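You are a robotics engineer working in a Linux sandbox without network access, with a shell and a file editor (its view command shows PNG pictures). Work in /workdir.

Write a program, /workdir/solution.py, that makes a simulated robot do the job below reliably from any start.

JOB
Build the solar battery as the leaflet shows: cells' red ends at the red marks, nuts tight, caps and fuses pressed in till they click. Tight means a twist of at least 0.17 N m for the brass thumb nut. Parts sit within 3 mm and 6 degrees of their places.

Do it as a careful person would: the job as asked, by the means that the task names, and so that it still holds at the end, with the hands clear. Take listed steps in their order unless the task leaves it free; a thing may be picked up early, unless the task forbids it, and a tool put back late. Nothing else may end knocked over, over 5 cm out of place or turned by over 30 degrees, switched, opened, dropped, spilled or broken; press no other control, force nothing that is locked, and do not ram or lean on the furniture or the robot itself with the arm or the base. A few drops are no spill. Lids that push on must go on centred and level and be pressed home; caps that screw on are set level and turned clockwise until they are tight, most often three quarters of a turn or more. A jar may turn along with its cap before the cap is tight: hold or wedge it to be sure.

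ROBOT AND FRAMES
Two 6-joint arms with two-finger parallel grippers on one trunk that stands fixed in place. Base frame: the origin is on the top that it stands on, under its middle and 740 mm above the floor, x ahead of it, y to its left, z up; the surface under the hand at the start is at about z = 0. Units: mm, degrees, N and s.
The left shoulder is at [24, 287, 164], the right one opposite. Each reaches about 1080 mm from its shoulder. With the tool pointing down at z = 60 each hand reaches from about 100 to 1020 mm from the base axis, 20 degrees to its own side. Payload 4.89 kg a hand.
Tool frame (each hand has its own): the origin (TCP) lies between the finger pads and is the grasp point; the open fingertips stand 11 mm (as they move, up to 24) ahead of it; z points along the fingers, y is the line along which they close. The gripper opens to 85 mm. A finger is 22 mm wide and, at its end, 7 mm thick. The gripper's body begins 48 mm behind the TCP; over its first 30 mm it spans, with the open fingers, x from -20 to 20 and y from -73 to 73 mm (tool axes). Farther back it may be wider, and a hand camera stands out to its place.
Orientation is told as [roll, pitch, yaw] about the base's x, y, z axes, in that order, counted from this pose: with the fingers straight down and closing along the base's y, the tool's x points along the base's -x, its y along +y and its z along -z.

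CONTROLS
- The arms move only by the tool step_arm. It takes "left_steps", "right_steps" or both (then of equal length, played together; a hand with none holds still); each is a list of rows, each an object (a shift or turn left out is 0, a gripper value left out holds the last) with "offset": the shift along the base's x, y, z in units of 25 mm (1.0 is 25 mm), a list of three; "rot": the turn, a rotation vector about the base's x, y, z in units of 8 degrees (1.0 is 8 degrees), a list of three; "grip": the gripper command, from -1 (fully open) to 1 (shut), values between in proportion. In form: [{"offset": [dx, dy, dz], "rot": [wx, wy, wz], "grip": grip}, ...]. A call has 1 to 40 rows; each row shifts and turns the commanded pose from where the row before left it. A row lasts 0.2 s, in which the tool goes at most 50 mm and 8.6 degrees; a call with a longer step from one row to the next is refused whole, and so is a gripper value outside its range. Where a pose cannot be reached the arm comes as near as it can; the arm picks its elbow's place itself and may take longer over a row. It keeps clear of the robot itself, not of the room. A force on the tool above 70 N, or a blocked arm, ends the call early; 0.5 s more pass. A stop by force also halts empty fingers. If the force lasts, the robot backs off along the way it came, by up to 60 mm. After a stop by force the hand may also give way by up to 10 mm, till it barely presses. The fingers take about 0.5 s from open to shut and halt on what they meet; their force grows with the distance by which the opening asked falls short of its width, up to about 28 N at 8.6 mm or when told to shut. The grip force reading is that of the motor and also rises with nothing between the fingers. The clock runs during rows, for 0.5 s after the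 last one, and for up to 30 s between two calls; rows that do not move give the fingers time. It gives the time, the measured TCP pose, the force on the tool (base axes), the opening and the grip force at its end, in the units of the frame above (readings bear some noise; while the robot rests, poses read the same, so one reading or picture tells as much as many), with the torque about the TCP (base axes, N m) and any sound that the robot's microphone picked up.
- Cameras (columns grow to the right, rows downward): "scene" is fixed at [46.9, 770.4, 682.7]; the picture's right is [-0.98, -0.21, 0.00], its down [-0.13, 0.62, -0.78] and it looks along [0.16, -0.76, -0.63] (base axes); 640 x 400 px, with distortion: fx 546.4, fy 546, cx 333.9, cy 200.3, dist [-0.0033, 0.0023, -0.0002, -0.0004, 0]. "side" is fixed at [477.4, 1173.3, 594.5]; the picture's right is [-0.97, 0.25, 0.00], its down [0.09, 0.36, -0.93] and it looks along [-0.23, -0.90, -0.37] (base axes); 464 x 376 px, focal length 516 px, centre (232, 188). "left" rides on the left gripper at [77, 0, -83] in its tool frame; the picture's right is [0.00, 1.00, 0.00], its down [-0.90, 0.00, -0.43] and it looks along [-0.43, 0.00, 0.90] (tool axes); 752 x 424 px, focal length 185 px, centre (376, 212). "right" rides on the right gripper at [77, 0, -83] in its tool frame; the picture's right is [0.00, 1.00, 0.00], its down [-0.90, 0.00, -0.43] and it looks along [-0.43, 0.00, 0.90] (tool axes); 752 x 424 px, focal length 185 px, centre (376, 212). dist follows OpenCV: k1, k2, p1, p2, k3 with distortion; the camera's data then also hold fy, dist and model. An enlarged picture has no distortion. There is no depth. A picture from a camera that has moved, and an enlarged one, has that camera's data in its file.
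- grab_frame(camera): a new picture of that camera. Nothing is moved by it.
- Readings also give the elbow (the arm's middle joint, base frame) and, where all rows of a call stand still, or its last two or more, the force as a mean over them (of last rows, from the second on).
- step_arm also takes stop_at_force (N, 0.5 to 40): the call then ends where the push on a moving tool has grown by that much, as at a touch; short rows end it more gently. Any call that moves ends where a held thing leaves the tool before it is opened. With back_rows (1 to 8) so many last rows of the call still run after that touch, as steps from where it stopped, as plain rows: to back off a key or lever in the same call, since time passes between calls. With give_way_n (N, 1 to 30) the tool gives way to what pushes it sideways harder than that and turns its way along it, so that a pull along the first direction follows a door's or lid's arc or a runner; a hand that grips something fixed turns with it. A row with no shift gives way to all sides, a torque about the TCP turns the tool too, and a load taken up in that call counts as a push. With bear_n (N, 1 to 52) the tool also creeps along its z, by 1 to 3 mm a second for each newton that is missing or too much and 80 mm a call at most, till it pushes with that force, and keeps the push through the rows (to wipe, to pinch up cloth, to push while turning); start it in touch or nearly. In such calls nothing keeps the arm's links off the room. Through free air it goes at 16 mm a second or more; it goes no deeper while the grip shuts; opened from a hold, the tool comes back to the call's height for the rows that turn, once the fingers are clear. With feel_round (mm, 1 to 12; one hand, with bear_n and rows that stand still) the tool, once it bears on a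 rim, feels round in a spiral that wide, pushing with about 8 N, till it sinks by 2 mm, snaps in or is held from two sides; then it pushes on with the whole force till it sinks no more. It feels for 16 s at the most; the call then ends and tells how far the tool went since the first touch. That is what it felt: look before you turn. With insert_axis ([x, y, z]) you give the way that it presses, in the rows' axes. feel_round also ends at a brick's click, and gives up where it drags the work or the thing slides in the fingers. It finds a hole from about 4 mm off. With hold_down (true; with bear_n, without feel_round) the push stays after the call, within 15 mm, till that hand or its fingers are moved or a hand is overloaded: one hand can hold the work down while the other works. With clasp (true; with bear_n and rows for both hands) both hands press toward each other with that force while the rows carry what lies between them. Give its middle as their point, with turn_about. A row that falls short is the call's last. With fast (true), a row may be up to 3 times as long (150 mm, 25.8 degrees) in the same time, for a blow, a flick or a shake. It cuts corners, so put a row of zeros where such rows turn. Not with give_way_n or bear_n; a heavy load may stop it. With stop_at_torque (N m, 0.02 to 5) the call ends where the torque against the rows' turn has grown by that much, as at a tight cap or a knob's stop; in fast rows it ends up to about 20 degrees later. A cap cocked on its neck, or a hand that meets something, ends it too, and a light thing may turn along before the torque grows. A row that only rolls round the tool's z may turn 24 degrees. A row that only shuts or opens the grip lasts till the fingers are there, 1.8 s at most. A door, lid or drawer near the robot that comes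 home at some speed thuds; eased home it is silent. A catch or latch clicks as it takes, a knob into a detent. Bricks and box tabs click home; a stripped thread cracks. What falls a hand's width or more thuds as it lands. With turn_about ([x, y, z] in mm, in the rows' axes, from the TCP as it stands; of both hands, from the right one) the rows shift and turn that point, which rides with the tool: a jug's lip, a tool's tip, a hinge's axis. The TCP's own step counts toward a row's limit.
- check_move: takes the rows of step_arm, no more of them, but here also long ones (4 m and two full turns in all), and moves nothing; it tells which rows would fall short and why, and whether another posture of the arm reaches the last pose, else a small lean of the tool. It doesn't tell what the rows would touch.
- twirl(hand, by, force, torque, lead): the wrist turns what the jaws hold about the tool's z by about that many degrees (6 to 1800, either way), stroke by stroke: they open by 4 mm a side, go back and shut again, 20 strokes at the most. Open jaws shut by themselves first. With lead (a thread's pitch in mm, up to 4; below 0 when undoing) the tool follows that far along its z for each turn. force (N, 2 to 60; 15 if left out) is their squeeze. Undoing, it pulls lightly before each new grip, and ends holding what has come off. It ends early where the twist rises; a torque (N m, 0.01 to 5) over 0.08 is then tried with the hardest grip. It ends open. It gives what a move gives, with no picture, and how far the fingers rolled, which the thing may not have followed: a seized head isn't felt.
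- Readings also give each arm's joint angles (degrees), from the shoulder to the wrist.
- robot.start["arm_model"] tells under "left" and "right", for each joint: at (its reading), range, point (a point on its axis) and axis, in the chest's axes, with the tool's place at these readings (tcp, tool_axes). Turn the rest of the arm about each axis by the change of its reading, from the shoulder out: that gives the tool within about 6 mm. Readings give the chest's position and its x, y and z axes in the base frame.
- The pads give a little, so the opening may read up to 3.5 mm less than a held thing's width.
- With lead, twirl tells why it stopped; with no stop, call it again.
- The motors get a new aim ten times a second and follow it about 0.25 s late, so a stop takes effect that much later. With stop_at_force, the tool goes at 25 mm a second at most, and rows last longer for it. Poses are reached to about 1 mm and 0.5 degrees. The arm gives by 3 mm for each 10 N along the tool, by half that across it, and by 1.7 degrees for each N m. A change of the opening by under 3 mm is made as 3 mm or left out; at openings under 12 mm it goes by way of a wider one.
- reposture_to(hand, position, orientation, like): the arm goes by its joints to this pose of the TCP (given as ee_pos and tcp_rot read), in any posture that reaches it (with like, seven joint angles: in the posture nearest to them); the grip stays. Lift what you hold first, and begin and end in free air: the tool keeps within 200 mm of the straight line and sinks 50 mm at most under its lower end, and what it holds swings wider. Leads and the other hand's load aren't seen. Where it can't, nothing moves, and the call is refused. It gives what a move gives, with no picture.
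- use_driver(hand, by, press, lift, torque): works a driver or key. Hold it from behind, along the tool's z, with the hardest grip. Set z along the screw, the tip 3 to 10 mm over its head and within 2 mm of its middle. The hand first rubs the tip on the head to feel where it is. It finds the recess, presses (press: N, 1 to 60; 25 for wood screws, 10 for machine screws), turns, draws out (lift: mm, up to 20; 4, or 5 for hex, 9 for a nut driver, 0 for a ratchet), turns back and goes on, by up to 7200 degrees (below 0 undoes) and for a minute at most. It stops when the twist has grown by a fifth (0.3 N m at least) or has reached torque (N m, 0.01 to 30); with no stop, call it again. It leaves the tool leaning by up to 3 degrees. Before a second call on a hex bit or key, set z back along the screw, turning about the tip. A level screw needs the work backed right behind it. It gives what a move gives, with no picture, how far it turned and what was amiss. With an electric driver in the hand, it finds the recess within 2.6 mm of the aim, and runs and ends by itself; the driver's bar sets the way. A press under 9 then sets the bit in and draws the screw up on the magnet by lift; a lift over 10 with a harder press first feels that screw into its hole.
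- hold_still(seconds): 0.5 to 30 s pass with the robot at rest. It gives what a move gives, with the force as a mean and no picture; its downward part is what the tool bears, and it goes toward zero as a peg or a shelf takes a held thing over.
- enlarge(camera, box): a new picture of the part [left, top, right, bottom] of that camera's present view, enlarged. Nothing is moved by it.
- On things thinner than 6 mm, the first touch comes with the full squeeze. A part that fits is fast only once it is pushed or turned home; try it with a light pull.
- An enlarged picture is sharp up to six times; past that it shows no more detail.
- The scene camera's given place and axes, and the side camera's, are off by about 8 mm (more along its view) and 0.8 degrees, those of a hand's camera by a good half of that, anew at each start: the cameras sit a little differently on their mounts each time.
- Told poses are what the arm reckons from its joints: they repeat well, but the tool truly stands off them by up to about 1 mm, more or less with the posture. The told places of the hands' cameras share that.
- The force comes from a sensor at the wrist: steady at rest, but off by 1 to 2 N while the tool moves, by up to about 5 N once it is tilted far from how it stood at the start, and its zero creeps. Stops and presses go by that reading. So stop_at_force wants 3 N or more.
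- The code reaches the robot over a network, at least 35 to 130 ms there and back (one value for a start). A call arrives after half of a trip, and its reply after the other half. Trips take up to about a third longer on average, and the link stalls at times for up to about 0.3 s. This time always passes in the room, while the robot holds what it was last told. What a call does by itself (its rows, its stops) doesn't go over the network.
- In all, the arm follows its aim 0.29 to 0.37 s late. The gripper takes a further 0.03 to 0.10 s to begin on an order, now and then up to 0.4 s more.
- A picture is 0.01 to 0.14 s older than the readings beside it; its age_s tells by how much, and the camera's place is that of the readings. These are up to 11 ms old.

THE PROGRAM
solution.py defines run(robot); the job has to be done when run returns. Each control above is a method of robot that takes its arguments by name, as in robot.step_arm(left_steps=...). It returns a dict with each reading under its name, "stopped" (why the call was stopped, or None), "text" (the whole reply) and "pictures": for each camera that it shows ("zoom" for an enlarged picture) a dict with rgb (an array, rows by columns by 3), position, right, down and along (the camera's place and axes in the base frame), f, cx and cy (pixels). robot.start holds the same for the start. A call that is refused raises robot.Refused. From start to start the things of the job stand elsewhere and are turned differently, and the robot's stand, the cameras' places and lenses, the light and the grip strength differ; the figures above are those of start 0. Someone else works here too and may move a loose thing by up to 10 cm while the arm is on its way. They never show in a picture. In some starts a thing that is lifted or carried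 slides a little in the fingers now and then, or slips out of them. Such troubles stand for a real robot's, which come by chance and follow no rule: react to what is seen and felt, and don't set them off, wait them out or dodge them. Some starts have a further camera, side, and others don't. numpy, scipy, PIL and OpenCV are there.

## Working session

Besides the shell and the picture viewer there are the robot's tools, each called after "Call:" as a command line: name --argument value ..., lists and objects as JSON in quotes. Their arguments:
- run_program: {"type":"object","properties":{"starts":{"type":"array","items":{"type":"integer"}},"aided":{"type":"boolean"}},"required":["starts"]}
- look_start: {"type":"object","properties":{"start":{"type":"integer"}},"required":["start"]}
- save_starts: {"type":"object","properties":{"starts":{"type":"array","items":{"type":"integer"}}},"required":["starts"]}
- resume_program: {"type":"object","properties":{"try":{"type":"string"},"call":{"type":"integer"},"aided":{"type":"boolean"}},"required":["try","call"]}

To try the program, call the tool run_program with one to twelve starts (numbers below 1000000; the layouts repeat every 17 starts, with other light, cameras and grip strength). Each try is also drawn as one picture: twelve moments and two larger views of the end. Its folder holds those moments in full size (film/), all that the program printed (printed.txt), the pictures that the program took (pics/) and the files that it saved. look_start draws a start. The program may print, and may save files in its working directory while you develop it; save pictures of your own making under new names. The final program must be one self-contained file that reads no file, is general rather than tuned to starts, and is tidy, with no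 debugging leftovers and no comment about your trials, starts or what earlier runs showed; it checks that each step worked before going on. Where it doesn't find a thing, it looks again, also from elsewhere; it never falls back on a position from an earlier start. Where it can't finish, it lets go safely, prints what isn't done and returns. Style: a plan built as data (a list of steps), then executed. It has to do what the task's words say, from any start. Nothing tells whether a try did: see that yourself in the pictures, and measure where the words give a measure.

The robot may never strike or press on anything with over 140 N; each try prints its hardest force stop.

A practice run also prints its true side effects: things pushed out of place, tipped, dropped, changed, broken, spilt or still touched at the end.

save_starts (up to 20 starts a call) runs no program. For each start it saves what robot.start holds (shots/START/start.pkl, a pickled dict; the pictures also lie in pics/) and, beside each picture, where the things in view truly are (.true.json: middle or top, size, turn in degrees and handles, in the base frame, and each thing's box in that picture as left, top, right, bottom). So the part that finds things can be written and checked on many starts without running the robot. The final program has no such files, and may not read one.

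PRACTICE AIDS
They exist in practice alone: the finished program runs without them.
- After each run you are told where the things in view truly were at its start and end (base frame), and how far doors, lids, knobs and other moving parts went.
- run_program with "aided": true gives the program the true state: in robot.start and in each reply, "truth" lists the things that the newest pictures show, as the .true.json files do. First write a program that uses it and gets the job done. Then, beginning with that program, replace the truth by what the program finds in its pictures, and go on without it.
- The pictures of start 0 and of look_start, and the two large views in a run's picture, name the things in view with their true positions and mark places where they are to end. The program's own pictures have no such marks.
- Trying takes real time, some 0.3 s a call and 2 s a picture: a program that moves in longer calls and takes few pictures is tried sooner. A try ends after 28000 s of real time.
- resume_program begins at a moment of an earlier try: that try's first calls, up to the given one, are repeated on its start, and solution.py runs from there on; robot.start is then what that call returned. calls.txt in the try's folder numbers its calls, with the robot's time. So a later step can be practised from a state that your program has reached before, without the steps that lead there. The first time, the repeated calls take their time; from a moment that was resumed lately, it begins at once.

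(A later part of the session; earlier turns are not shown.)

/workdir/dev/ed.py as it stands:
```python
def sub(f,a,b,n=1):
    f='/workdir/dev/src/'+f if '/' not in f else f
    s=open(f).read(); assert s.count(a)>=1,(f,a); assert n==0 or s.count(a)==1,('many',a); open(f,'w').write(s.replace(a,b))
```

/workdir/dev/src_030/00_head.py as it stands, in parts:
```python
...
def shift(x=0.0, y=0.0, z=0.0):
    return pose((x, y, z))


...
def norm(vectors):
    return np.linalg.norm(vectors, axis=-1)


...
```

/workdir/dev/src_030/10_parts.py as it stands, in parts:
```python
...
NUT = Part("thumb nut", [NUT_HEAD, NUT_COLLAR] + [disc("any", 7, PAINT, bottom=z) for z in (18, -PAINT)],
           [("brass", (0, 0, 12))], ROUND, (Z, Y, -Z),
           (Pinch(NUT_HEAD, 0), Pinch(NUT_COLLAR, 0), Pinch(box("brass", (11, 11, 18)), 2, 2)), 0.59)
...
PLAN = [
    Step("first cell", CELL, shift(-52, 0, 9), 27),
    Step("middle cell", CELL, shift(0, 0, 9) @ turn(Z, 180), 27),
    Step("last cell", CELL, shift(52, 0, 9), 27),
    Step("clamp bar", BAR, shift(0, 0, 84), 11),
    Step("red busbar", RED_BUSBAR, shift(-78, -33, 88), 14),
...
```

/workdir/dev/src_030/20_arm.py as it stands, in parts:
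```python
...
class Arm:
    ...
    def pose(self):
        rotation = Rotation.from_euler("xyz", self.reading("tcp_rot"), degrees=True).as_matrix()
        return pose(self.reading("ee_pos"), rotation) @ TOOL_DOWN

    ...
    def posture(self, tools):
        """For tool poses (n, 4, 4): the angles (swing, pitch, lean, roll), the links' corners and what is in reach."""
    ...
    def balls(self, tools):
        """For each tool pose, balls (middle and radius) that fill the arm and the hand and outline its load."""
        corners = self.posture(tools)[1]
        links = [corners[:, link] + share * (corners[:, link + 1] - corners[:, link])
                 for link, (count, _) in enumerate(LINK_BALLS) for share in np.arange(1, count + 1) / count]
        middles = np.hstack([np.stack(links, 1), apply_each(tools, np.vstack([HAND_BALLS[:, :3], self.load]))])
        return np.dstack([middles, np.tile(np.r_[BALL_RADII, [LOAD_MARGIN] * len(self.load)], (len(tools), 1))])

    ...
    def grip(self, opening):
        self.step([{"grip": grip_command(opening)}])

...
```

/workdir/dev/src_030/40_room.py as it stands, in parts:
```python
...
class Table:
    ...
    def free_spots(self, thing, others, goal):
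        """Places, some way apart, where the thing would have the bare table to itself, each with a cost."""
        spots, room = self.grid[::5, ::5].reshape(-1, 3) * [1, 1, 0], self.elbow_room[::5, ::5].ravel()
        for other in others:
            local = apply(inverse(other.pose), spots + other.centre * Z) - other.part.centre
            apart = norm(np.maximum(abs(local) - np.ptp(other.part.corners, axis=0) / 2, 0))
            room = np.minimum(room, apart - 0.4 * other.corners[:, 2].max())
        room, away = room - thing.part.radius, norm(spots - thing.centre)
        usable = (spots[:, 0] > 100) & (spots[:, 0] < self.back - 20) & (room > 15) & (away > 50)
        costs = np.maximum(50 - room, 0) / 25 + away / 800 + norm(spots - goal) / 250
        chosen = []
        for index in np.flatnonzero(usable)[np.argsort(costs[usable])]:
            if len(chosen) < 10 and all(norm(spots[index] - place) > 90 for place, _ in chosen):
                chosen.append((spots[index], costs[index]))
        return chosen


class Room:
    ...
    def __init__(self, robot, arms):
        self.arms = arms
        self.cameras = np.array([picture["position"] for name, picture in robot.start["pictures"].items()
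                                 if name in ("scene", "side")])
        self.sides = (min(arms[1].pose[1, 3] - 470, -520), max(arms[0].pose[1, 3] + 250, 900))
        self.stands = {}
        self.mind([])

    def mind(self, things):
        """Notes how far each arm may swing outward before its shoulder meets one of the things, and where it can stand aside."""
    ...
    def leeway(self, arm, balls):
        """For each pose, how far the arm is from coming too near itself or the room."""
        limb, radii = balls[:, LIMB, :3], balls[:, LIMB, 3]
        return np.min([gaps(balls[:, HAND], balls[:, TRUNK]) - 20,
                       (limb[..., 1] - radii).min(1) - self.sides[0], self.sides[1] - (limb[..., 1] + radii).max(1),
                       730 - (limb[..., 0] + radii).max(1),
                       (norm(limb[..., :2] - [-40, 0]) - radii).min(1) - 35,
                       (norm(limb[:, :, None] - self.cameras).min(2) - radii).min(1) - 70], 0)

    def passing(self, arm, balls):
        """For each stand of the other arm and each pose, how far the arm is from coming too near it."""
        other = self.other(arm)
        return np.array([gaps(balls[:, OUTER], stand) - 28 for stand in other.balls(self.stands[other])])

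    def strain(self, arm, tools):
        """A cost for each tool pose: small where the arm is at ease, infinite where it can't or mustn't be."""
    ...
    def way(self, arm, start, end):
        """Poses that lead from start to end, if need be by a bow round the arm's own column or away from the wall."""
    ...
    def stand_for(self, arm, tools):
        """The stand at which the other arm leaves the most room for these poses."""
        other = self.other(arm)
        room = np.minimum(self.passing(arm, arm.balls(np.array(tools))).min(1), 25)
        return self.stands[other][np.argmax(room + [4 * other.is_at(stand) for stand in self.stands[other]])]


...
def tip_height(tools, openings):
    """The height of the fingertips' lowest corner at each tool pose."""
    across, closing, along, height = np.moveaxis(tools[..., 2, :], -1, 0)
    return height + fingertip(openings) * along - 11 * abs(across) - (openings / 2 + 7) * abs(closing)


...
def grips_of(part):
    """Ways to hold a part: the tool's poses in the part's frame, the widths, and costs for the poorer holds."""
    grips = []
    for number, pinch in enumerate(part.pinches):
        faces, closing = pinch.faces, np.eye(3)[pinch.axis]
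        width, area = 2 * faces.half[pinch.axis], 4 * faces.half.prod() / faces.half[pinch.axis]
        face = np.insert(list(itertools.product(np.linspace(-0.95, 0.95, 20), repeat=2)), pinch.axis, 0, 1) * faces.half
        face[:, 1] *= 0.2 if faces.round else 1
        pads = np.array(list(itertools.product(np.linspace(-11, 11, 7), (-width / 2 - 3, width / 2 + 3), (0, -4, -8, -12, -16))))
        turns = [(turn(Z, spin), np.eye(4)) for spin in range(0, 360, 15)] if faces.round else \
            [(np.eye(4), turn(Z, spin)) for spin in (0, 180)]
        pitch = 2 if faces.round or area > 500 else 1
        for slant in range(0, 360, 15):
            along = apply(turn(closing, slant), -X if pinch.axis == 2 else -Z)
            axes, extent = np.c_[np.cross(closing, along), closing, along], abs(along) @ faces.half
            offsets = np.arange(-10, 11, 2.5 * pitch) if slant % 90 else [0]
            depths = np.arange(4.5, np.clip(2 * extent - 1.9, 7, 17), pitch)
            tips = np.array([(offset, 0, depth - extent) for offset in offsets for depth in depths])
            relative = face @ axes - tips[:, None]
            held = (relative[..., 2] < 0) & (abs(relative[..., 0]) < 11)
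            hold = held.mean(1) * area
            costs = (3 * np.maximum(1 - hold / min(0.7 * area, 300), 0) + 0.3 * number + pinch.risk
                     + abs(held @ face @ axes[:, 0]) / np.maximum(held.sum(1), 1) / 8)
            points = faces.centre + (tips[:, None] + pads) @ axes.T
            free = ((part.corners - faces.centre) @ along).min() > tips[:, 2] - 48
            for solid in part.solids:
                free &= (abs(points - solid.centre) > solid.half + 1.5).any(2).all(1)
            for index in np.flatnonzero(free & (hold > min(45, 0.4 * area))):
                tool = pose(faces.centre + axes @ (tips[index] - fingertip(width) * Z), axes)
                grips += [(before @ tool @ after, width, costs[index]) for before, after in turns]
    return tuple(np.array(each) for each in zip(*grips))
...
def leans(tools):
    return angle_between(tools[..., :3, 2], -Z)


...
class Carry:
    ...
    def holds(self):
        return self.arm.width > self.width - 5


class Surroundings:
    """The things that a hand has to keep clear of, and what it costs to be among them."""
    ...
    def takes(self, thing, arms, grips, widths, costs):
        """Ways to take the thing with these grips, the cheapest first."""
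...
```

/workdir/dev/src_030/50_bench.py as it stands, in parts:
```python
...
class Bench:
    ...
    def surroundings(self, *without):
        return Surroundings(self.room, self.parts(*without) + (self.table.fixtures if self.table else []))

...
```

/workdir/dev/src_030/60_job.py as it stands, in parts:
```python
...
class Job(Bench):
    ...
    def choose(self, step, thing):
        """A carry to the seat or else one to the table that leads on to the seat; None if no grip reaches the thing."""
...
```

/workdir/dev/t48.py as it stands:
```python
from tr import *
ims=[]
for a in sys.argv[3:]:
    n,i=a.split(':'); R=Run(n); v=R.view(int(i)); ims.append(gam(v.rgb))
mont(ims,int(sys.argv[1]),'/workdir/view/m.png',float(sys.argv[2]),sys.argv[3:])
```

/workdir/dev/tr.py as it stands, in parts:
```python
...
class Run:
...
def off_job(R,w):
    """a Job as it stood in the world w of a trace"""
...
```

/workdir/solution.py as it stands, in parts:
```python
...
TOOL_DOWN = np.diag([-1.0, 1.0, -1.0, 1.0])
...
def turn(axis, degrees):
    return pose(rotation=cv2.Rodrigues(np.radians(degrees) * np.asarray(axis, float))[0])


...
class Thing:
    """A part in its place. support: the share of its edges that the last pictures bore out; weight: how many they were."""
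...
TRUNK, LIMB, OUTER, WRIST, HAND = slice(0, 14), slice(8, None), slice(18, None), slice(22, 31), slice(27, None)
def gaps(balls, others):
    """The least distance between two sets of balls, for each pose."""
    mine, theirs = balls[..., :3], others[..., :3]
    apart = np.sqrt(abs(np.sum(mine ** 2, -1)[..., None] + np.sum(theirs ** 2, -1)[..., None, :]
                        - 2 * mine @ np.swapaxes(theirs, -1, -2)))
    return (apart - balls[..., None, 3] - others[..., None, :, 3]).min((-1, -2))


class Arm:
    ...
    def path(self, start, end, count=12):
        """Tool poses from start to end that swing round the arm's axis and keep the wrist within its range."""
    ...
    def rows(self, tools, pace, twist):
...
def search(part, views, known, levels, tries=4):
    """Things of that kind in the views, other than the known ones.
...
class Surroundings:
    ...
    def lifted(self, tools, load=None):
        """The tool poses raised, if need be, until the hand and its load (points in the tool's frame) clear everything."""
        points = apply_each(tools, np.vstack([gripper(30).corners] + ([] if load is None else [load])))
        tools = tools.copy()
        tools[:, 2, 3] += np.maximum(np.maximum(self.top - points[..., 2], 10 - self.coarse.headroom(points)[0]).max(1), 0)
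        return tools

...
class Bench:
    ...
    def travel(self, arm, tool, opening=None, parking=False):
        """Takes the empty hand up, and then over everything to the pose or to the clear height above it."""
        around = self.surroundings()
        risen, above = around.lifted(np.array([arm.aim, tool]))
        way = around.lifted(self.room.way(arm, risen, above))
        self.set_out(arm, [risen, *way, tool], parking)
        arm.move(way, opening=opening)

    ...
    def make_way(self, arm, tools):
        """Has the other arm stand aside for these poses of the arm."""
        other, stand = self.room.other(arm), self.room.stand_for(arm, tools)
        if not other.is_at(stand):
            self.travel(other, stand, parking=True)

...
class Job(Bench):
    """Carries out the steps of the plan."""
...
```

```bash
cd /workdir/dev && cat f.sh; awk '/== nut 6/{f=1} f' ../runs/030_start174/trace.txt | cut -c1-230 | head -48; echo ------; awk '/== yellow fuse/{f=1} f' ../runs/030_start172/trace.txt | cut -c1-380 | head -50
```

```text
#!/bin/bash
# f.sh RUN "label" [filter] [width]: the trace of one step without calls
grep -v "step_\|twirl" /workdir/runs/$1/trace.txt | awk -v s="== $2" '/== /{p=index($0,s)} p' | cut -c1-${4:-150} | grep -v "^   [a-z]\|attempt done\|== \|! attempt\|! carry_to" | eval ${3:-cat}
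[c531 v103] == nut 6
[c533 v103]      l step_ 24  [11.4,188.4,178.4] [-0.1,-20.1,90.2] F [1.,-1.7,-0.9] w 85.30
[c536 v104]      l step_ 12  [190.2,-15.6,178.1] [0.,-20.2,90.2] F [-0.3,-1.7,-0.4] w 85.30
[c537 v105]   inspect thumb nut(92.7,315.2,7.6 t0 y-7 q0.89) -> thumb nut(92.1,314.5,9.0 t0 y12 q0.84) cpu2.5
[c537 v105]   choose right cost 5.40  lean 30.01 30.04 open 39.20 to [397.8,14.4,90.] cpu4.8
[c539 v105]      l step_ 27  [166.6,729.4,269.3] [-0.2,0.,47.4] F [0.3,0.,-1.] w 85.30
[c541 v105]      r step_ 36  [91.3,294.1,154.1] [0.1,-30.1,87.4] F [-1.8,0.2,1.1] w 38.90
[c542 v105]      r step_ 20 {'stop_at_force': 8} [91.9,294.5,58.4] [0.2,-30.2,87.4] F [-1.2,0.3,1.7] w 38.90
[c544 v106]      r step_ 6 {'stop_at_force': 6} [92.,294.3,29.3] [0.2,-30.7,87.4] F [-1.,0.2,1.1] w 38.90
[c545 v106]      r step_ 1  [92.,294.2,29.2] [0.2,-30.7,87.4] F [-0.9,0.4,1.1] w 0.00
[c546 v106]      r step_ 1  [92.,294.2,29.2] [0.2,-30.7,87.4] F [-1.3,0.7,1.2] w 38.90
[c546 v106]   ! pick the jaws didn't get hold of the thumb nut
[c546 v106]   ! attempt the jaws didn't get hold of the thumb nut
[c546 v106] == nut 6
[c547 v106]      r step_ 7  [91.8,293.9,156.6] [0.2,-30.7,87.4] F [-1.7,0.1,0.8] w 38.90
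[c549 v106]      r step_ 36  [340.9,-707.9,271.5] [-0.1,-0.2,-32.3] F [1.,0.1,0.8] w 38.90
[c551 v106]      l step_ 24  [12.,190.3,178.3] [0.2,-20.,89.7] F [-0.5,-1.5,-0.4] w 85.30
[c554 v107]      l step_ 12  [189.5,-13.5,177.9] [0.4,-20.,89.6] F [-0.2,-1.4,-0.5] w 85.30
[c557 v108]      l step_ 12  [10.,211.,178.8] [-0.5,-20.,90.3] F [0.3,-1.9,0.1] w 85.30
[c560 v109]      l step_ 12  [187.3,6.2,179.1] [-0.1,-20.1,90.3] F [-0.4,-1.3,-0.4] w 85.30
[c561 v110]   inspect thumb nut(92.2,314.7,9.3 t1 y13 q0.80) -> thumb nut(90.4,334.3,9.6 t0 y3 q0.81) cpu5.0
[c561 v110]   choose None
[c561 v110]   ! drag the thumb nut can't be reached
[c561 v110]   ! attempt the thumb nut can't be reached
[c561 v110] == nut 6
[c563 v110]      l step_ 24  [341.1,707.,270.5] [0.2,0.1,32.6] F [0.9,0.2,-1.7] w 85.30
[c565 v110]      r step_ 33  [89.8,178.,192.1] [-0.2,-19.8,120.] F [-0.9,-0.1,0.1] w 84.80
[c568 v111]      r step_ 12  [343.5,91.3,192.] [-0.2,-20.,120.2] F [-1.2,-0.4,0.1] w 84.80
[c569 v112]   inspect thumb nut(90.4,334.3,9.6 t0 y3 q0.61) -> thumb nut(90.5,335.9,9.7 t0 y11 q0.68) cpu1.1
[c569 v112]   choose None
[c569 v112]   ! drag the thumb nut can't be reached
[c569 v112]   ! attempt the thumb nut can't be reached
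[c569 v112] == nut 6
[c571 v112]      r step_ 12  [89.,180.2,192.1] [0.1,-20.,120.] F [-0.5,-0.1,0.4] w 84.80
[c574 v113]      r step_ 12  [343.9,92.8,192.] [0.,-19.9,119.9] F [-0.8,-0.4,0.6] w 84.80
[c575 v114]   inspect thumb nut(90.5,335.9,9.7 t0 y11 q0.48) -> thumb nut(90.0,336.2,9.0 t0 y20 q0.66) cpu1.2
[c575 v114]   choose None
[c575 v114]   ! drag the thumb nut can't be reached
[c575 v114]   ! attempt the thumb nut can't be reached
[c575 v114] == nut 6
[c577 v114]      r step_ 12  [88.7,179.4,192.] [-0.1,-19.6,119.8] F [-0.3,0.1,0.3] w 84.80
[c580 v115]      r step_ 12  [343.6,91.9,192.] [0.1,-20.,119.9] F [-1.3,0.3,0.1] w 84.80
[c581 v116]   inspect thumb nut(90.0,336.2,9.0 t0 y20 q0.46) -> thumb nut(90.5,335.3,9.8 t0 y0 q0.66) cpu6.9
[c581 v116]   choose None
[c581 v116]   ! drag the thumb nut can't be reached
[c581 v116]   ! attempt the thumb nut can't be reached
[c581 v116] == nut 6
[c583 v116]      r step_ 12  [88.8,179.6,192.3] [0.,-19.8,119.8] F [-0.8,-0.3,1.1] w 84.80
------
[c745 v143] == yellow fuse
[c747 v143]      r step_ 12  [616.3,-217.8,208.7] [0.1,0.2,-30.2] F [0.6,-0.6,-1.9] w 85.20
[c750 v144]      r step_ 12  [466.2,-246.3,162.3] [0.1,0.,-30.2] F [0.9,0.1,-1.] w 85.20
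[c751 v145]   inspect yellow fuse(505.6,-210.4,5.3 t90 y168 q0.71) -> yellow fuse(505.1,-210.2,4.5 t90 y169 q0.75) cpu1.3
[c751 v145]   choose right cost 6.19 staged lean 14.98 15.00 open 44.00 to [120.,85.5,4.5] cpu0.8
[c753 v145]      r step_ 12  [505.8,-205.7,156.4] [-0.2,15.,-101.8] F [0.4,-0.3,-1.1] w 44.00
[c754 v145]      r step_ 22 {'stop_at_force': 8} [505.3,-205.3,49.1] [0.2,14.9,-101.] F [1.,0.,-0.9] w 44.00
[c756 v146]      r step_ 5 {'stop_at_force': 6} [506.,-205.4,28.] [0.2,14.9,-101.5] F [0.5,0.7,-0.7] w 44.00
[c757 v146]      r step_ 1  [506.,-205.5,28.1] [0.1,14.9,-101.5] F [1.,0.6,-1.3] w 28.80
[c757 v146]   picked yellow fuse(505.1,-210.0,4.7 t90 y168 q0.57) w 28.80
[c758 v146]      r step_ 2  [506.1,-205.4,58.4] [0.1,14.9,-101.5] F [0.5,0.2,-1.8] w 28.80
[c760 v146]      r step_ 40 {'stop_at_force': 10} [165.6,-142.4,111.3] [-2.2,9.3,41.] F [2.,-0.8,-1.2] w 28.80
[c761 v146]      r step_ 19 {'stop_at_force': 10} [120.2,75.4,57.9] [0.1,14.6,89.7] F [1.5,-1.1,-0.9] w 28.80
[c762 v146]      r step_ 4 {'stop_at_force': 8} [120.6,75.6,40.6] [0.1,14.6,89.7] F [1.5,-0.3,0.1] w 28.80
[c763 v146]      r step_ 11 {'stop_at_force': 4} [120.3,75.5,28.3] [-0.2,14.8,90.] F [1.5,-0.1,0.] w 28.80 stopped in row 11 (right hand): FORCE; the commanded pose now lies on the row's line, as far along as the tool got
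[c764 v146]      r step_ 1  [120.2,75.5,28.2] [-0.2,14.8,90.] F [1.4,-0.4,-0.5] w 32.90
[c764 v146] attempt done False cpu3
[c764 v146] == yellow fuse
[c765 v146]      r step_ 7  [119.8,75.5,156.2] [-0.2,14.8,90.] F [1.5,-0.2,-1.6] w 32.90
[c767 v146]      l step_ 12  [342.1,707.6,270.6] [0.,0.1,32.6] F [0.2,-0.2,0.1] w 84.90
[c769 v146]      r step_ 12  [277.4,133.9,157.] [0.3,20.2,-0.1] F [0.,-0.1,-1.1] w 85.20
[c772 v147]      r step_ 12  [159.3,33.,156.6] [0.4,20.1,0.1] F [0.8,0.3,-0.7] w 85.20
[c773 v148]   inspect yellow fuse(120.4,80.1,4.9 t90 y0 q0.57) -> yellow fuse(119.9,80.5,4.9 t90 y1 q0.67) cpu2.9
[c773 v148]   choose right cost 6.31  lean 45.01 45.00 open 44.00 to [446.4,-110.4,83.8] cpu1.9
[c775 v148]   refused right [120.3,59.9,27.1] right hand would fall short: row 13 (row 13: the arm would meet the robot's body; short by 4.0 mm and 0.0 degrees; no clear posture reaches the last pose from here; it does with the tool turned by [-1 None
[c775 v148]   ! pick the right hand can't get there
[c775 v148]   ! attempt the right hand can't get there
[c775 v148] == yellow fuse
[c777 v148]      r step_ 24  [342.2,-707.,269.6] [-0.1,-0.1,-32.1] F [1.8,0.,-1.1] w 85.20
[c779 v148]      l step_ 24  [171.4,-11.7,155.6] [0.2,-0.2,-90.1] F [0.9,-0.2,-0.1] w 84.90
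[c782 v149]      l step_ 12  [72.7,104.1,155.5] [0.2,-0.3,-90.1] F [0.5,-0.2,0.2] w 84.90
[c783 v150]   inspect yellow fuse(119.9,80.5,4.9 t90 y1 q0.67) -> yellow fuse(119.8,80.5,5.1 t90 y1 q0.74) cpu1.8
[c783 v150]   choose left cost 6.67  lean 45.02 45.00 open 44.00 to [446.4,-110.4,83.8] cpu1.9
[c785 v150]   refused left [120.,59.9,27.2] left hand would fall short: row 13 (row 13: the arm would meet the robot's body; short by 4.0 mm and 0.0 degrees; no clear posture reaches the last pose from here; it does with the tool turned by [0.0 None
[c785 v150]   ! pick the left hand can't get there
[c785 v150]   ! attempt the left hand can't get there
[c785 v150] == yellow fuse
[c787 v150]      l step_ 12  [171.9,-11.3,155.6] [0.,0.1,-90.1] F [0.1,0.3,-0.3] w 84.90
[c790 v151]      l step_ 12  [72.,103.9,155.7] [0.1,-0.1,-90.1] F [0.2,-0.3,-0.4] w 84.90
[c791 v152]   inspect yellow fuse(119.8,80.5,5.1 t90 y1 q0.74) -> yellow fuse(119.7,80.7,4.8 t90 y-0 q0.75) cpu1.4
[c791 v152]   choose left cost 7.53  lean 60.03 30.00 open 44.00 to [446.4,-110.4,83.8] cpu2.0
[c793 v152]   refused left [119.7,58.9,22.8] left hand would fall short: row 13 (row 13: the arm would meet the robot's body; short by 19.0 mm and 0.0 degrees; no clear posture reaches the last pose from here; it does with the tool turned by [0. None
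[c793 v152]   ! pick the left hand can't get there
[c793 v152]   ! attempt the left hand can't get there
[c793 v152] == yellow fuse
[c795 v152]      l step_ 24  [341.,709.2,270.7] [0.2,0.2,32.6] F [0.7,0.,0.1] w 84.90
[c797 v152]      r step_ 24  [245.,-28.5,156.6] [-0.1,19.8,-60.1] F [1.3,0.,-1.] w 85.20
[c800 v153]      r step_ 12  [98.1,22.7,156.2] [0.,19.6,-60.1] F [0.8,-0.4,-1.3] w 85.20
[c801 v154]   inspect yellow fuse(119.7,80.7,4.8 t90 y-0 q0.75) -> yellow fuse(120.5,80.6,4.7 t90 y1 q0.73) cpu2.8
[c801 v154]   choose right cost 7.70  lean 60.00 30.00 open 44.00 to [446.4,-110.4,83.8] cpu1.9
```

```bash
cd /workdir/dev; grep -h "refused" ../runs/02[3-9]*/trace.txt ../runs/030*/trace.txt | cut -c1-170 | sed 's/hand would fall short://' | head -60; python3 t48.py 2 0.8 030_start174:103 030_start174:105 030_start174:106 030_start172:152
```

```text
[c713 v145]   refused right [120.,39.,27.3] right  row 13 (row 13: the arm would meet the robot's body; short by 4.0 mm and 0.0 degrees; no clear po
[c725 v147]   refused left [119.6,36.9,22.6] left  row 13 (row 13: the arm would meet the robot's body; short by 20.0 mm and 0.0 degrees; no clear p
[c733 v149]   refused left [119.1,39.5,26.1] left  row 13 (row 13: the arm would meet the robot's body; short by 8.0 mm and 0.0 degrees; no clear po
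[c1218 v282]   refused left [187.7,-111.4,117.5] left  row 8, 9, 10, 11, 12, 13 (row 8: the arm would meet the robot's body; short by 18.0 mm and 4.
[c242 v59]   refused right [342.4,481.6,60.8] right  row 9, 10, 11, 12, 13 (row 9: the arm would meet the other arm; short by 19.0 mm and 2.0 degree
[c400 v92]   refused right [97.,16.5,78.9] right  row 13 (row 13: the arm would meet the robot's body; short by 30.0 mm and 0.0 degrees; no clear po
[c227 v56]   refused right [402.4,481.5,59.8] right  row 9, 10, 11, 12, 13 (row 9: the arm would meet the other arm; short by 26.0 mm and 3.0 degree
[c256 v59]   refused right [302.6,481.1,60.7] right  row 9, 10, 11, 12, 13 (row 9: the arm would meet the other arm; short by 35.0 mm and 4.0 degree
[c283 v62]   refused right [392.8,482.,61.] right  row 10, 11, 12, 13 (row 10: the arm would meet the other arm; short by 48.0 mm and 5.0 degrees; a
[c308 v65]   refused right [472.8,542.6,60.] right  row 10, 11, 12, 13 (row 10: the arm would meet the other arm; short by 85.0 mm and 8.0 degrees; 
[c335 v68]   refused right [464.8,548.,60.6] right  row 8, 9, 10, 11, 12, 13 (row 8: the arm would meet the other arm; short by 33.0 mm and 3.0 degr
[c655 v131]   refused right [130.1,2.5,27.] right  row 13 (row 13: the arm would meet the robot's body; short by 5.0 mm and 0.0 degrees; no clear po
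[c653 v128]   refused left [411.8,55.3,140.7] left  row 7 (row 7: the arm would meet the robot's body; short by 5.0 mm and 0.0 degrees; another post
[c1247 v270]   refused right [121.1,-40.1,26.4] right  row 13 (row 13: the arm would meet the robot's body; short by 7.0 mm and 0.0 degrees; no clea
[c1356 v292]   refused left [121.2,-41.2,27.7] left  row 13 (row 13: the arm would meet the robot's body; short by 5.0 mm and 0.0 degrees; no clear 
[c1403 v290]   refused right [110.4,22.5,26.9] right  row 13 (row 13: the arm would meet the robot's body; short by 41.0 mm and 0.0 degrees; no clea
[c1413 v292]   refused left [109.1,21.5,22.7] left  row 13 (row 13: the arm would meet the robot's body; short by 73.0 mm and 0.0 degrees; no clear 
[c1423 v294]   refused right [110.9,24.,28.8] right  row 13 (row 13: the arm would meet the robot's body; short by 9.0 mm and 0.0 degrees; no clear 
[c2244 v504]   refused left [341.9,707.8,270.] left  row 1, 2, 3 (row 1: the arm would meet the robot's body; short by 17.0 mm and 1.0 degrees; anot
[c2246 v504]   refused left [341.9,707.8,270.] left  row 1, 2, 3 (row 1: the arm would meet the robot's body; short by 17.0 mm and 1.0 degrees; anot
[c2248 v504]   refused left [341.9,707.8,270.] left  row 1, 2, 3 (row 1: the arm would meet the robot's body; short by 17.0 mm and 1.0 degrees; anot
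[c1603 v300]   refused left [193.7,381.,29.6] left  row 13 (row 13: the arm would meet the robot's body; short by 154.0 mm and 0.0 degrees; another 
[c775 v148]   refused right [120.3,59.9,27.1] right  row 13 (row 13: the arm would meet the robot's body; short by 4.0 mm and 0.0 degrees; no clear 
[c785 v150]   refused left [120.,59.9,27.2] left  row 13 (row 13: the arm would meet the robot's body; short by 4.0 mm and 0.0 degrees; no clear pos
[c793 v152]   refused left [119.7,58.9,22.8] left  row 13 (row 13: the arm would meet the robot's body; short by 19.0 mm and 0.0 degrees; no clear p
[c803 v154]   refused right [120.8,58.8,22.7] right  row 13 (row 13: the arm would meet the robot's body; short by 19.0 mm and 0.0 degrees; no clear
[c636 v137]   refused left [194.8,381.3,29.2] left  row 9, 10, 11, 12, 13 (row 9: the arm would meet the robot's body; short by 3.0 mm and 9.0 degre
```

View /workdir/view/m.png

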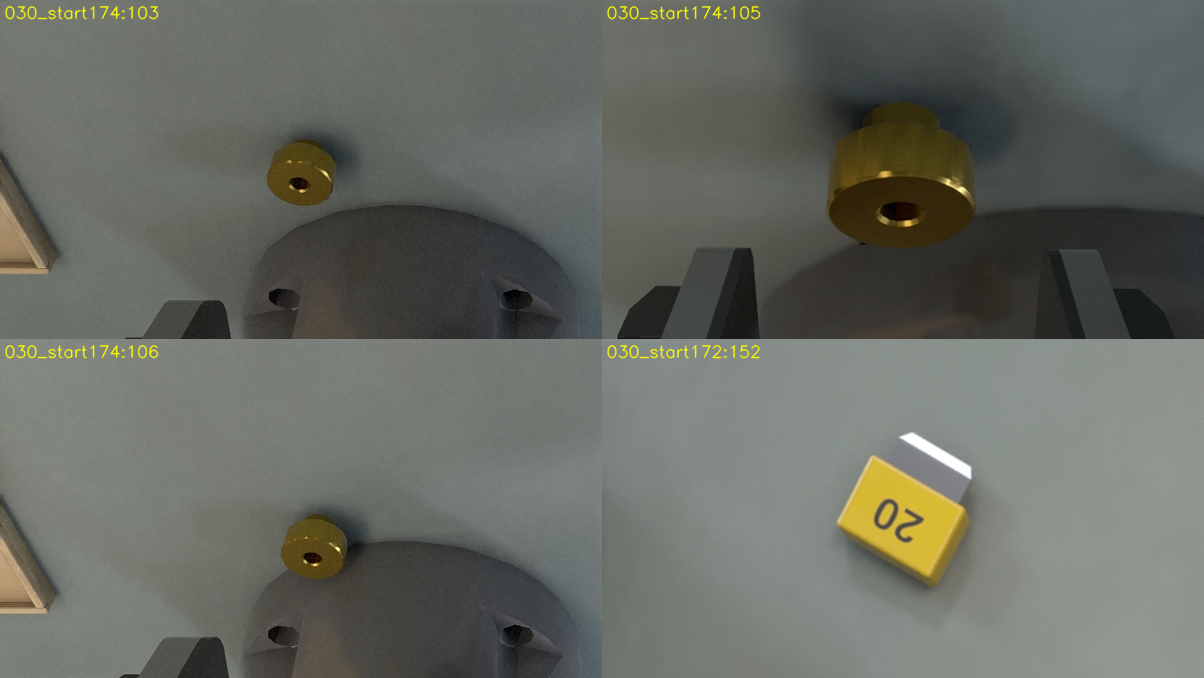

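View /workdir/start0/pics/000_side.png

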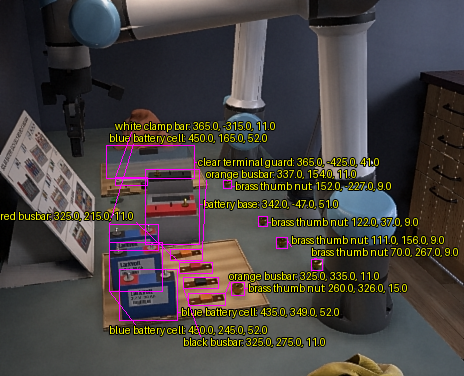

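```bash
cd /workdir/dev && grep -h "choose" ../runs/02[3-7]*/trace.txt ../runs/030*/trace.txt | awk '{print $6}' | python3 -c "
import sys,numpy as np
v=np.array([float(x) for x in sys.stdin if x.strip() and x.strip()[0].isdigit()]); print(len(v),np.histogram(v,[0,1,2,3,4,5,6,8,99]))"
grep -H -A3 "inspect thumb nut(9[0-4].*,31[3-6]" ../runs/02*/trace.txt | grep choose | cut -c9-170
cat > t69.py <<'EOF'
from tr import *
R=Run('030_start174'); w=R.V[105]['world']; j=off_job(R,w)
t=min([x for x in j.loose if x.part is NUT],key=lambda x:norm(x.centre-[92,315,9]))
for c in ((92.1,314.5),(90.5,335.9)):
  t.pose=shift(*c,0); S=j.surroundings(t); G,W,C=grips_of(NUT); T=t.pose@G
  ok=(leans(T)<62)&(abs(T[:,2,1])<.6)&(tip_height(T,W)>1); print(c,ok.sum())
  for a in j.arms:
    ang,cor,inr=a.posture(T); B=a.balls(T); lw=j.room.leeway(a,B); ps=j.room.passing(a,B).max(0)
    for L in (0,15,30,45,60):
      m=ok&(abs(leans(T)-L)<2)&inr&(C<2.5)
      if m.any():
        i=np.flatnonzero(m)[np.argmax(np.minimum(lw,ps)[m])]; print('  ',a.name,L,m.sum(),'leeway %.0f passing %.0f gripcost %.1f'%(lw[i],ps[i],C[i]),np.round(ang[i]),'reach',round(norm(cor[i,-1]-a.root)),'strain',j.room.strain(a,T[i:i+1]),'W',W[i])
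  for k in S.takes(t,j.arms,G,W,C)[:5]: print('  take',k.arm.name,round(k.cost,2),round(float(leans(t.pose@k.grip))),np.round(k.grip[:3,3],1),k.width,C[np.argmin(abs(G-k.grip).sum((1,2)))].round(2))
EOF
python3 t69.py
```

```text
1125 (array([539, 225,  76,  54,  24,  28,  98,  81]), array([ 0,  1,  2,  3,  4,  5,  6,  8, 99]))
027_start157/trace.txt-[c515 v101]   choose left cost 5.40  lean 45.01 45.02 open 39.20 to [464.6,11.,89.8] cpu4.5
(92.1, 314.5) 2832
   left 30 176 leeway 16 passing 366 gripcost 1.5 [-42. -26.  16. 151.] reach 190 strain [0.64213303] W 23.2
   left 45 220 leeway 17 passing 338 gripcost 1.5 [-48. -42.  19. 160.] reach 217 strain [0.76593541] W 23.2
   left 60 154 leeway 17 passing 327 gripcost 0.6 [-51. -58.  20. -12.] reach 241 strain [0.42985768] W 23.2
   right 0 44 leeway 10 passing -39 gripcost 0.6 [77.  0.  0. -2.] reach 735 strain [inf] W 23.2
   right 15 664 leeway 38 passing 0 gripcost 1.9 [74. 13.  8. 30.] reach 693 strain [4.001555] W 23.2
   right 30 861 leeway 39 passing 8 gripcost 1.5 [71. 25. 16. 31.] reach 665 strain [0.73160047] W 23.2
   right 45 498 leeway 30 passing 9 gripcost 1.5 [  68.   38.   25. -152.] reach 644 strain [0.88827078] W 23.2
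   right 60 261 leeway 26 passing 9 gripcost 0.6 [  65.   53.   34. -157.] reach 631 strain [0.98283113] W 23.2
  take left 2.6 45 [  0.  -19.7  26.4] 23.2 0.07
  take left 2.86 45 [ -0.  -19.7  26.4] 23.2 0.07
  take right 3.03 45 [  5.1 -19.1  26.4] 23.2 0.07
  take right 3.41 45 [ -0.  -19.7  26.4] 23.2 0.07
  take left 3.44 45 [  0.  -16.2  29.9] 23.2 0.07
(90.5, 335.9) 2832
   left 45 207 leeway -3 passing 357 gripcost 1.5 [-45. -41.  21. 158.] reach 197 strain [inf] W 23.2
   left 60 158 leeway -3 passing 346 gripcost 0.6 [-49. -57.  22. -14.] reach 222 strain [inf] W 23.2
   right 0 44 leeway -3 passing -59 gripcost 0.6 [77.  0.  0. -2.] reach 757 strain [inf] W 23.2
   right 15 660 leeway 26 passing -21 gripcost 1.9 [74. 13.  8. 30.] reach 714 strain [inf] W 23.2
   right 30 855 leeway 30 passing -12 gripcost 1.5 [71. 26. 16. 30.] reach 686 strain [inf] W 23.2
   right 45 464 leeway 22 passing -11 gripcost 1.5 [  69.   39.   25. -152.] reach 665 strain [inf] W 23.2
   right 60 259 leeway 20 passing -11 gripcost 0.6 [  66.   53.   33. -158.] reach 652 strain [inf] W 23.2
```

```bash
cd /workdir/dev && cat > e2.py <<'EOF'
from ed import sub
sub('40_room.py', '''        face[:, 1] *= 0.2 if faces.round else 1
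''', '''        face[:, 1] *= 3.5 / faces.half[1] if faces.round else 1
''')
sub('40_room.py', '''            held = (relative[..., 2] < 0) & (abs(relative[..., 0]) < 11)
''', '''            held = (relative[..., 2] < 0) & (abs(relative[..., 0]) < 11)
            if faces.round:
                held = np.tile(held.reshape(-1, 20, 20).all(1), 20)
''')
sub('40_room.py', '''    """Ways to hold a part: the tool's poses in the part's frame, the widths, and costs for the poorer holds."""
''', '''    """Ways to hold a part: the tool's poses in the part's frame, the widths, and costs for the poorer holds.

    A round face is held only where the pads reach well past its middle; else it would be squeezed out.
    """
''')
sub('40_room.py', '''        self.stands = {}
        self.mind([])
''', '''        self.stands, self.daring = {}, 0
        self.mind([])
''')
sub('40_room.py', '''gaps(balls[:, HAND], balls[:, TRUNK]) - 20,''', '''gaps(balls[:, HAND], balls[:, TRUNK]) - 20 + self.daring,''')
sub('40_room.py', '''gaps(balls[:, OUTER], stand) - 28 for''', '''gaps(balls[:, OUTER], stand) - 28 + self.daring for''')
EOF
PYTHONPATH=. python3 e2.py && python3 t69.py | grep take
cat src/*.py > ../solution.py; cat >> ../solution.py <<'EOF'

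import re
def short(arm, tools):
    t = arm.robot.check_move(**{f"{arm.name}_steps": arm.rows(tools, 4000, 360)})["text"]
    m = re.search(r"row (\d+): ([^;]*); short by ([\d.]+)", t)
    return (0, '', 0) if not m else (int(m[1]), m[2], float(m[3]))
def run(robot):
    job = Job(robot); L, R = job.arms
    job.travel(L, job.room.stands[L][0], parking=True)
    for yaw in (0, 90):
        print('yaw', yaw)
        for x in (0, 40, 80, 110, 140, 170):
            row = []
            for y in (-160, -120, -80, -40, 0, 40, 80, 120, 160):
                top = shift(x, y, 300) @ turn(Z, yaw) @ TOOL_DOWN
                n, why, d = short(R, list(R.path(R.aim, top, 4)) + [shift(z=-275) @ top])
                row.append('.' if not n else f'{d:.0f}' + ('' if n == 5 else f'@{n}') + ('' if 'body' in why else '?'))
            print(x, *row)
    for arm, other in ((R, L), (L, R)):
        job.travel(other, job.room.stands[other][0], parking=True)
        job.room.daring = 25
        for bearing in (-100, -70, -40, 0):
            for dist in (88, 100):
                t = Thing(NUT, shift(60, 420) @ turn(Z, bearing) @ shift(dist))
                takes = Surroundings(job.room, []).takes(t, [arm], *grips_of(NUT))
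                out = []
                for k in takes[:400:40]:
                    tool = t.pose @ k.grip
                    if job.room.stand_for(arm, [tool]) is not None:
                        job.make_way(arm, [tool])
                    top = shift(z=130) @ tool
                    n, why, d = short(arm, list(job.room.way(arm, arm.aim, top)) + [tool])
                    B = arm.balls(tool[None]); room = min(job.room.leeway(arm, B)[0], job.room.passing(arm, B).max()) - 25
                    out.append(f'L{float(leans(tool)):.0f}r{room:.0f}:' + ('ok' if not n else f'{d:.0f}@{n}'))
                print(arm.name, bearing, dist, *out)
EOF
python3 -m py_compile ../solution.py
```

```text
  take left 4.5 45 [  0.  -14.8  28.5] 23.2 0.35
  take left 4.51 45 [  0.  -19.7  26.4] 23.2 1.98
  take left 4.75 45 [ -0.  -14.8  28.5] 23.2 0.35
  take left 4.76 60 [  0.  -17.2  23.7] 23.2 0.07
  take left 4.77 45 [ -0.  -19.7  26.4] 23.2 1.98
```

Call:
run_program --starts '[4]'

```text
start 4: the program ran to its end; ended at 35 s after 153 calls; force stops 0; side effects: none; picture: runs/031_start4/film.png
truly, at the start (base frame, mm): battery base middle [428.0, -39.0, 51.0], turned 87.0 degrees; blue battery cell middle [450.0, 325.0, 52.0], turned -90.0 degrees; blue battery cell middle [450.0, 245.0, 52.0], turned -90.0 degrees; blue battery cell middle [450.0, 165.0, 52.0], turned -90.0 degrees; red busbar middle [325.0, 215.0, 11.0], turned 0.0 degrees; orange busbar middle [325.0, 335.0, 11.0], turned 0.0 degrees; orange busbar middle [332.0, 166.0, 11.0], turned -31.0 degrees; black busbar middle [325.0, 275.0, 11.0], turned 0.0 degrees; white clamp bar middle [365.0, -315.0, 11.0], turned 0.0 degrees; clear terminal guard middle [365.0, -425.0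, 41.0], turned 0.0 degrees; brass thumb nut middle [92.0, 315.0, 9.0], turned 130.0 degrees; brass thumb nut middle [147.0, 286.0, 9.0], turned 164.0 degrees; brass thumb nut middle [89.0, 171.0, 9.0], turned -37.0 degrees; brass thumb nut middle [202.0, 125.0, 10.0], turned -69.0 degrees; brass thumb nut middle [240.0, -260.0, 15.0], turned 90.0 degrees; brass thumb nut middle [292.0, -260.0, 15.0], turned 90.0 degrees
truly, at the end (base frame, mm): battery base middle [428.0, -39.0, 51.0], turned 87.0 degrees; blue battery cell middle [450.0, 325.0, 52.0], turned -90.0 degrees; blue battery cell middle [450.0, 245.0, 52.0], turned -90.0 degrees; blue battery cell middle [450.0, 165.0, 52.0], turned -90.0 degrees; red busbar middle [325.0, 215.0, 11.0], turned 0.0 degrees; orange busbar middle [325.0, 335.0, 11.0], turned 0.0 degrees; orange busbar middle [332.0, 166.0, 11.0], turned -31.0 degrees; black busbar middle [325.0, 275.0, 11.0], turned 0.0 degrees; white clamp bar middle [365.0, -315.0, 11.0], turned 0.0 degrees; clear terminal guard middle [365.0, -425.0, 41.0], turned 0.0 degrees; brass thumb nut middle [92.0, 315.0, 9.0], turned 130.0 degrees; brass thumb nut middle [147.0, 286.0, 9.0], turned 164.0 degrees; brass thumb nut middle [89.0, 171.0, 9.0], turned -37.0 degrees; brass thumb nut middle [202.0, 125.0, 10.0], turned -69.0 degrees; brass thumb nut middle [240.0, -260.0, 15.0], turned 90.0 degrees; brass thumb nut middle [292.0, -260.0, 15.0], turned 90.0 degrees
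yaw 0
0 . . 165 212 43@4 213 166 145 112
40 . . 36 80 5@4 80 36 16 .
80 . . . . 122 . . . 65@4?
110 . . . . . . . . 66@4?
140 . . . . . . . . 53@4?
170 . . . . . . . . 38@4?
yaw 90
0 . . . 140 37@4 139 130 145 110
40 . . . 80 261 80 . 16 .
80 . . . 36 93 36 . . 67@4?
110 . . . . 21 . . . 66@4?
140 . . . . . . . . 53@4?
170 . . . . . . . . 38@4?
right -100 88 L30r-19:53@10 L45r-20:84@10
right -100 100 L15r-16:16@11 L15r-15:16@11 L45r-9:4@10 L15r-24:55@11 L45r-16:66@10
right -70 88 L30r-19:18@10 L60r-19:15@11
right -70 100 L30r-8:56@13 L45r-11:ok L45r-17:61@13 L45r-21:44@12
right -40 88
right -40 100
right 0 88
right 0 100
left -100 88 L45r-15:22@12 L45r-10:15@11
left -100 100 L45r-4:119@13 L60r2:68@13 L45r-8:21@12 L60r2:31@12
left -70 88 L45r-15:19@12 L45r-10:12@11
left -70 100 L45r-4:119@13 L60r2:69@13 L45r-8:17@12 L60r2:26@12
left -40 88 L45r-15:17@12 L45r-10:10@11
left -40 100 L45r-4:119@13 L60r2:66@13 L45r-8:14@12 L60r2:24@12
left 0 88 L45r-15:15@12 L45r-10:9@11
left 0 100 L45r-4:121@13 L60r2:53@13 L45r-8:11@12 L60r2:20@12
```

```bash
cd /workdir/dev && cat > e3.py <<'EOF'
from ed import sub
sub('40_room.py', '3.5 / faces.half[1]', '2.5 / faces.half[1]')
sub('40_room.py', '''        self.stands, self.daring = {}, 0
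''', '''        self.stands = {}
''')
sub('40_room.py', ' + self.daring', '', 0)
sub('40_room.py', '''costs = np.maximum(50 - room, 0) / 25 + away / 800 + norm(spots - goal) / 250''', '''costs = (np.maximum(50 - room, 0) + np.maximum(180 - spots[:, 0], 0)) / 25 + away / 800 + norm(spots - goal) / 250''')
EOF
PYTHONPATH=. python3 e3.py && python3 t69.py | grep take; cat t36.py; cat > t70.py <<'EOF'
from tr import *
R=Run('030_start174'); w=R.V[105]['world']; j=off_job(R,w)
t=min([x for x in j.loose if x.part is NUT],key=lambda x:norm(x.centre-[92,315,9]))
for c in ((92.1,314.5),(93,316),(91,313),(92,318)):
  t.pose=shift(*c,0); k=j.choose(PLAN[13],t); print(c,k.arm.name,round(k.cost,2),k.staged,round(float(leans(t.pose@k.grip))),np.round(k.grip[:3,3],1),np.round(k.target[:3,3]))
EOF
python3 t70.py
```

```text
  take left 3.81 45 [  0.  -19.7  26.4] 23.2 1.28
  take left 4.07 45 [ -0.  -19.7  26.4] 23.2 1.28
  take right 4.24 45 [  5.1 -19.1  26.4] 23.2 1.28
  take left 4.25 45 [  0.  -14.8  28.5] 23.2 0.09
  take left 4.5 45 [ -0.  -14.8  28.5] 23.2 0.09
"""planner regression: every choose event of runs, with noise; chain until the seat is reached"""
from tr import *
import glob,time
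rng=np.random.default_rng(int(sys.argv[2]) if len(sys.argv)>2 else 0)
def chain(j,step,th,depth=5):
    out=[]
    for _ in range(depth):
        c=j.choose(step,th)
        if c is None:
            way=j.surroundings(th).to_open(th)
            if way is None: return out+['NONE']
            out.append(f'drag{norm(way[2]):.0f}/{leans(way[1]):.0f}'); th.pose=shift(*way[2])@th.pose
            d=unit(way[2])@th.pose[:3,2]
            if th.on_edge and abs(d)>.4: c0=th.centre; th.pose=shift(*c0)@turn(np.cross(Z,th.pose[:3,2]),90*np.sign(d))@shift(*-c0)@th.pose; th.pose=shift(z=j.table.level(c0)-th.corners[:,2].min())@th.pose; out[-1]+='tip'
            if th.part is BAR and th.tilt>170: th.pose=th.pose@shift(z=10)@turn(X,180)
        elif c.staged: out.append(f'stage{c.cost:.1f}/w{c.width:.0f}'); th.pose=shift(z=-Thing(th.part,c.target).corners[:,2].min())@c.target
        else: return out+[f'seat{c.cost:.1f}']
    return out+['LOOP']
if __name__=='__main__':
  for d in sorted(glob.glob('/workdir/runs/'+sys.argv[1])):
    name=d.split('/')[-1]; R=Run(name); j=None; seen=set()
    for n,w in R.E:
        if n!='choose' or len(w['mounted']) in seen: continue
        seen.add(len(w['mounted'])); nm,p,q=w['loose'][-1]
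        if j is None: j=off_job(R,w)
        A,j.loose=R.things(w); j.base=A[0]; j.mounted={next(s for s in PLAN if s.label==l):t for (l,_,_),t in zip(w['mounted'],A[1:])}
        th=j.loose[-1]; step=PLAN[len(j.mounted)]
        if th.part is not step.part or (th.part in (CELL,) and th.tilt<5): continue
        j.room.mind(j.assembly+[Thing(step.part,j.seat(step))])
        th.pose=moved(th.pose,rng.normal(size=6)*[.7,.7,.4,1,1,2]); c0=th.centre; t0=th.tilt; t=time.time()
        r=chain(j,step,th)
        if len(r)>2 or not r[-1].startswith('seat') or 'drag' in r[0] or float(r[-1][4:])>8: print(name[9:],'L',int(name[9:])%17,step.label,c0.round(),round(t0),r,round(time.time()-t,1),flush=True)
(92.1, 314.5) left 6.13 False 45 [  0.  -14.8  28.5] [398.  14.  90.]
(93, 316) left 6.87 False 45 [  0.  -14.8  28.5] [398.  14.  90.]
(91, 313) left 5.4 False 45 [  0.  -14.8  28.5] [398.  14.  90.]
(92, 318) left 7.52 True 45 [  0.  -19.7  26.4] [260.  40.   0.]
```

```bash
cd /workdir/dev && cat src/*.py > ../solution.py; cat >> ../solution.py <<'EOF'

import re
def short(arm, tools):
    t = arm.robot.check_move(**{f"{arm.name}_steps": arm.rows(tools, 4000, 360)})["text"]
    m = re.search(r"row (\d+): ([^;]*); short by ([\d.]+)", t)
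    return (0, '', 0) if not m else (int(m[1]), m[2], float(m[3]))
def run(robot):
    job = Job(robot); L, R = job.arms; rows = []
    for arm, other in ((R, L), (L, R)):
        job.travel(other, job.room.stands[other][0], parking=True)
        for bearing in (-73, -20) if arm is L else (-73, -95):
            for dist in (104, 110, 116, 125, 140):
                t = Thing(NUT, shift(60, 420) @ turn(Z, bearing) @ shift(dist))
                S = Surroundings(job.room, [])
                takes = S.takes(t, [arm], *grips_of(NUT))
                out = []
                for k in takes[:6] + takes[10:90:10]:
                    tool = t.pose @ k.grip
                    job.make_way(arm, [tool])
                    way = S.lifted(job.room.way(arm, arm.aim, S.lifted(tool[None])[0]))
                    n, why, d = short(arm, list(way) + [tool])
                    B = arm.balls(tool[None]); room = min(job.room.leeway(arm, B)[0], job.room.passing(arm, B).max())
                    a = arm.posture(tool[None])[0][0]
                    rows.append((arm.name, dist, bearing, tool, k.cost, room, n, d))
                    out.append(f'L{float(leans(tool)):.0f}r{room:.0f}' + ('' if not n else f'/{a[3]:.0f}:{d:.0f}@{n}'))
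                print(arm.name, bearing, dist, *out)
    import pickle; pickle.dump(rows, open('probe.pkl', 'wb'))
EOF
python3 -m py_compile ../solution.py
```

```text
(no output)
```

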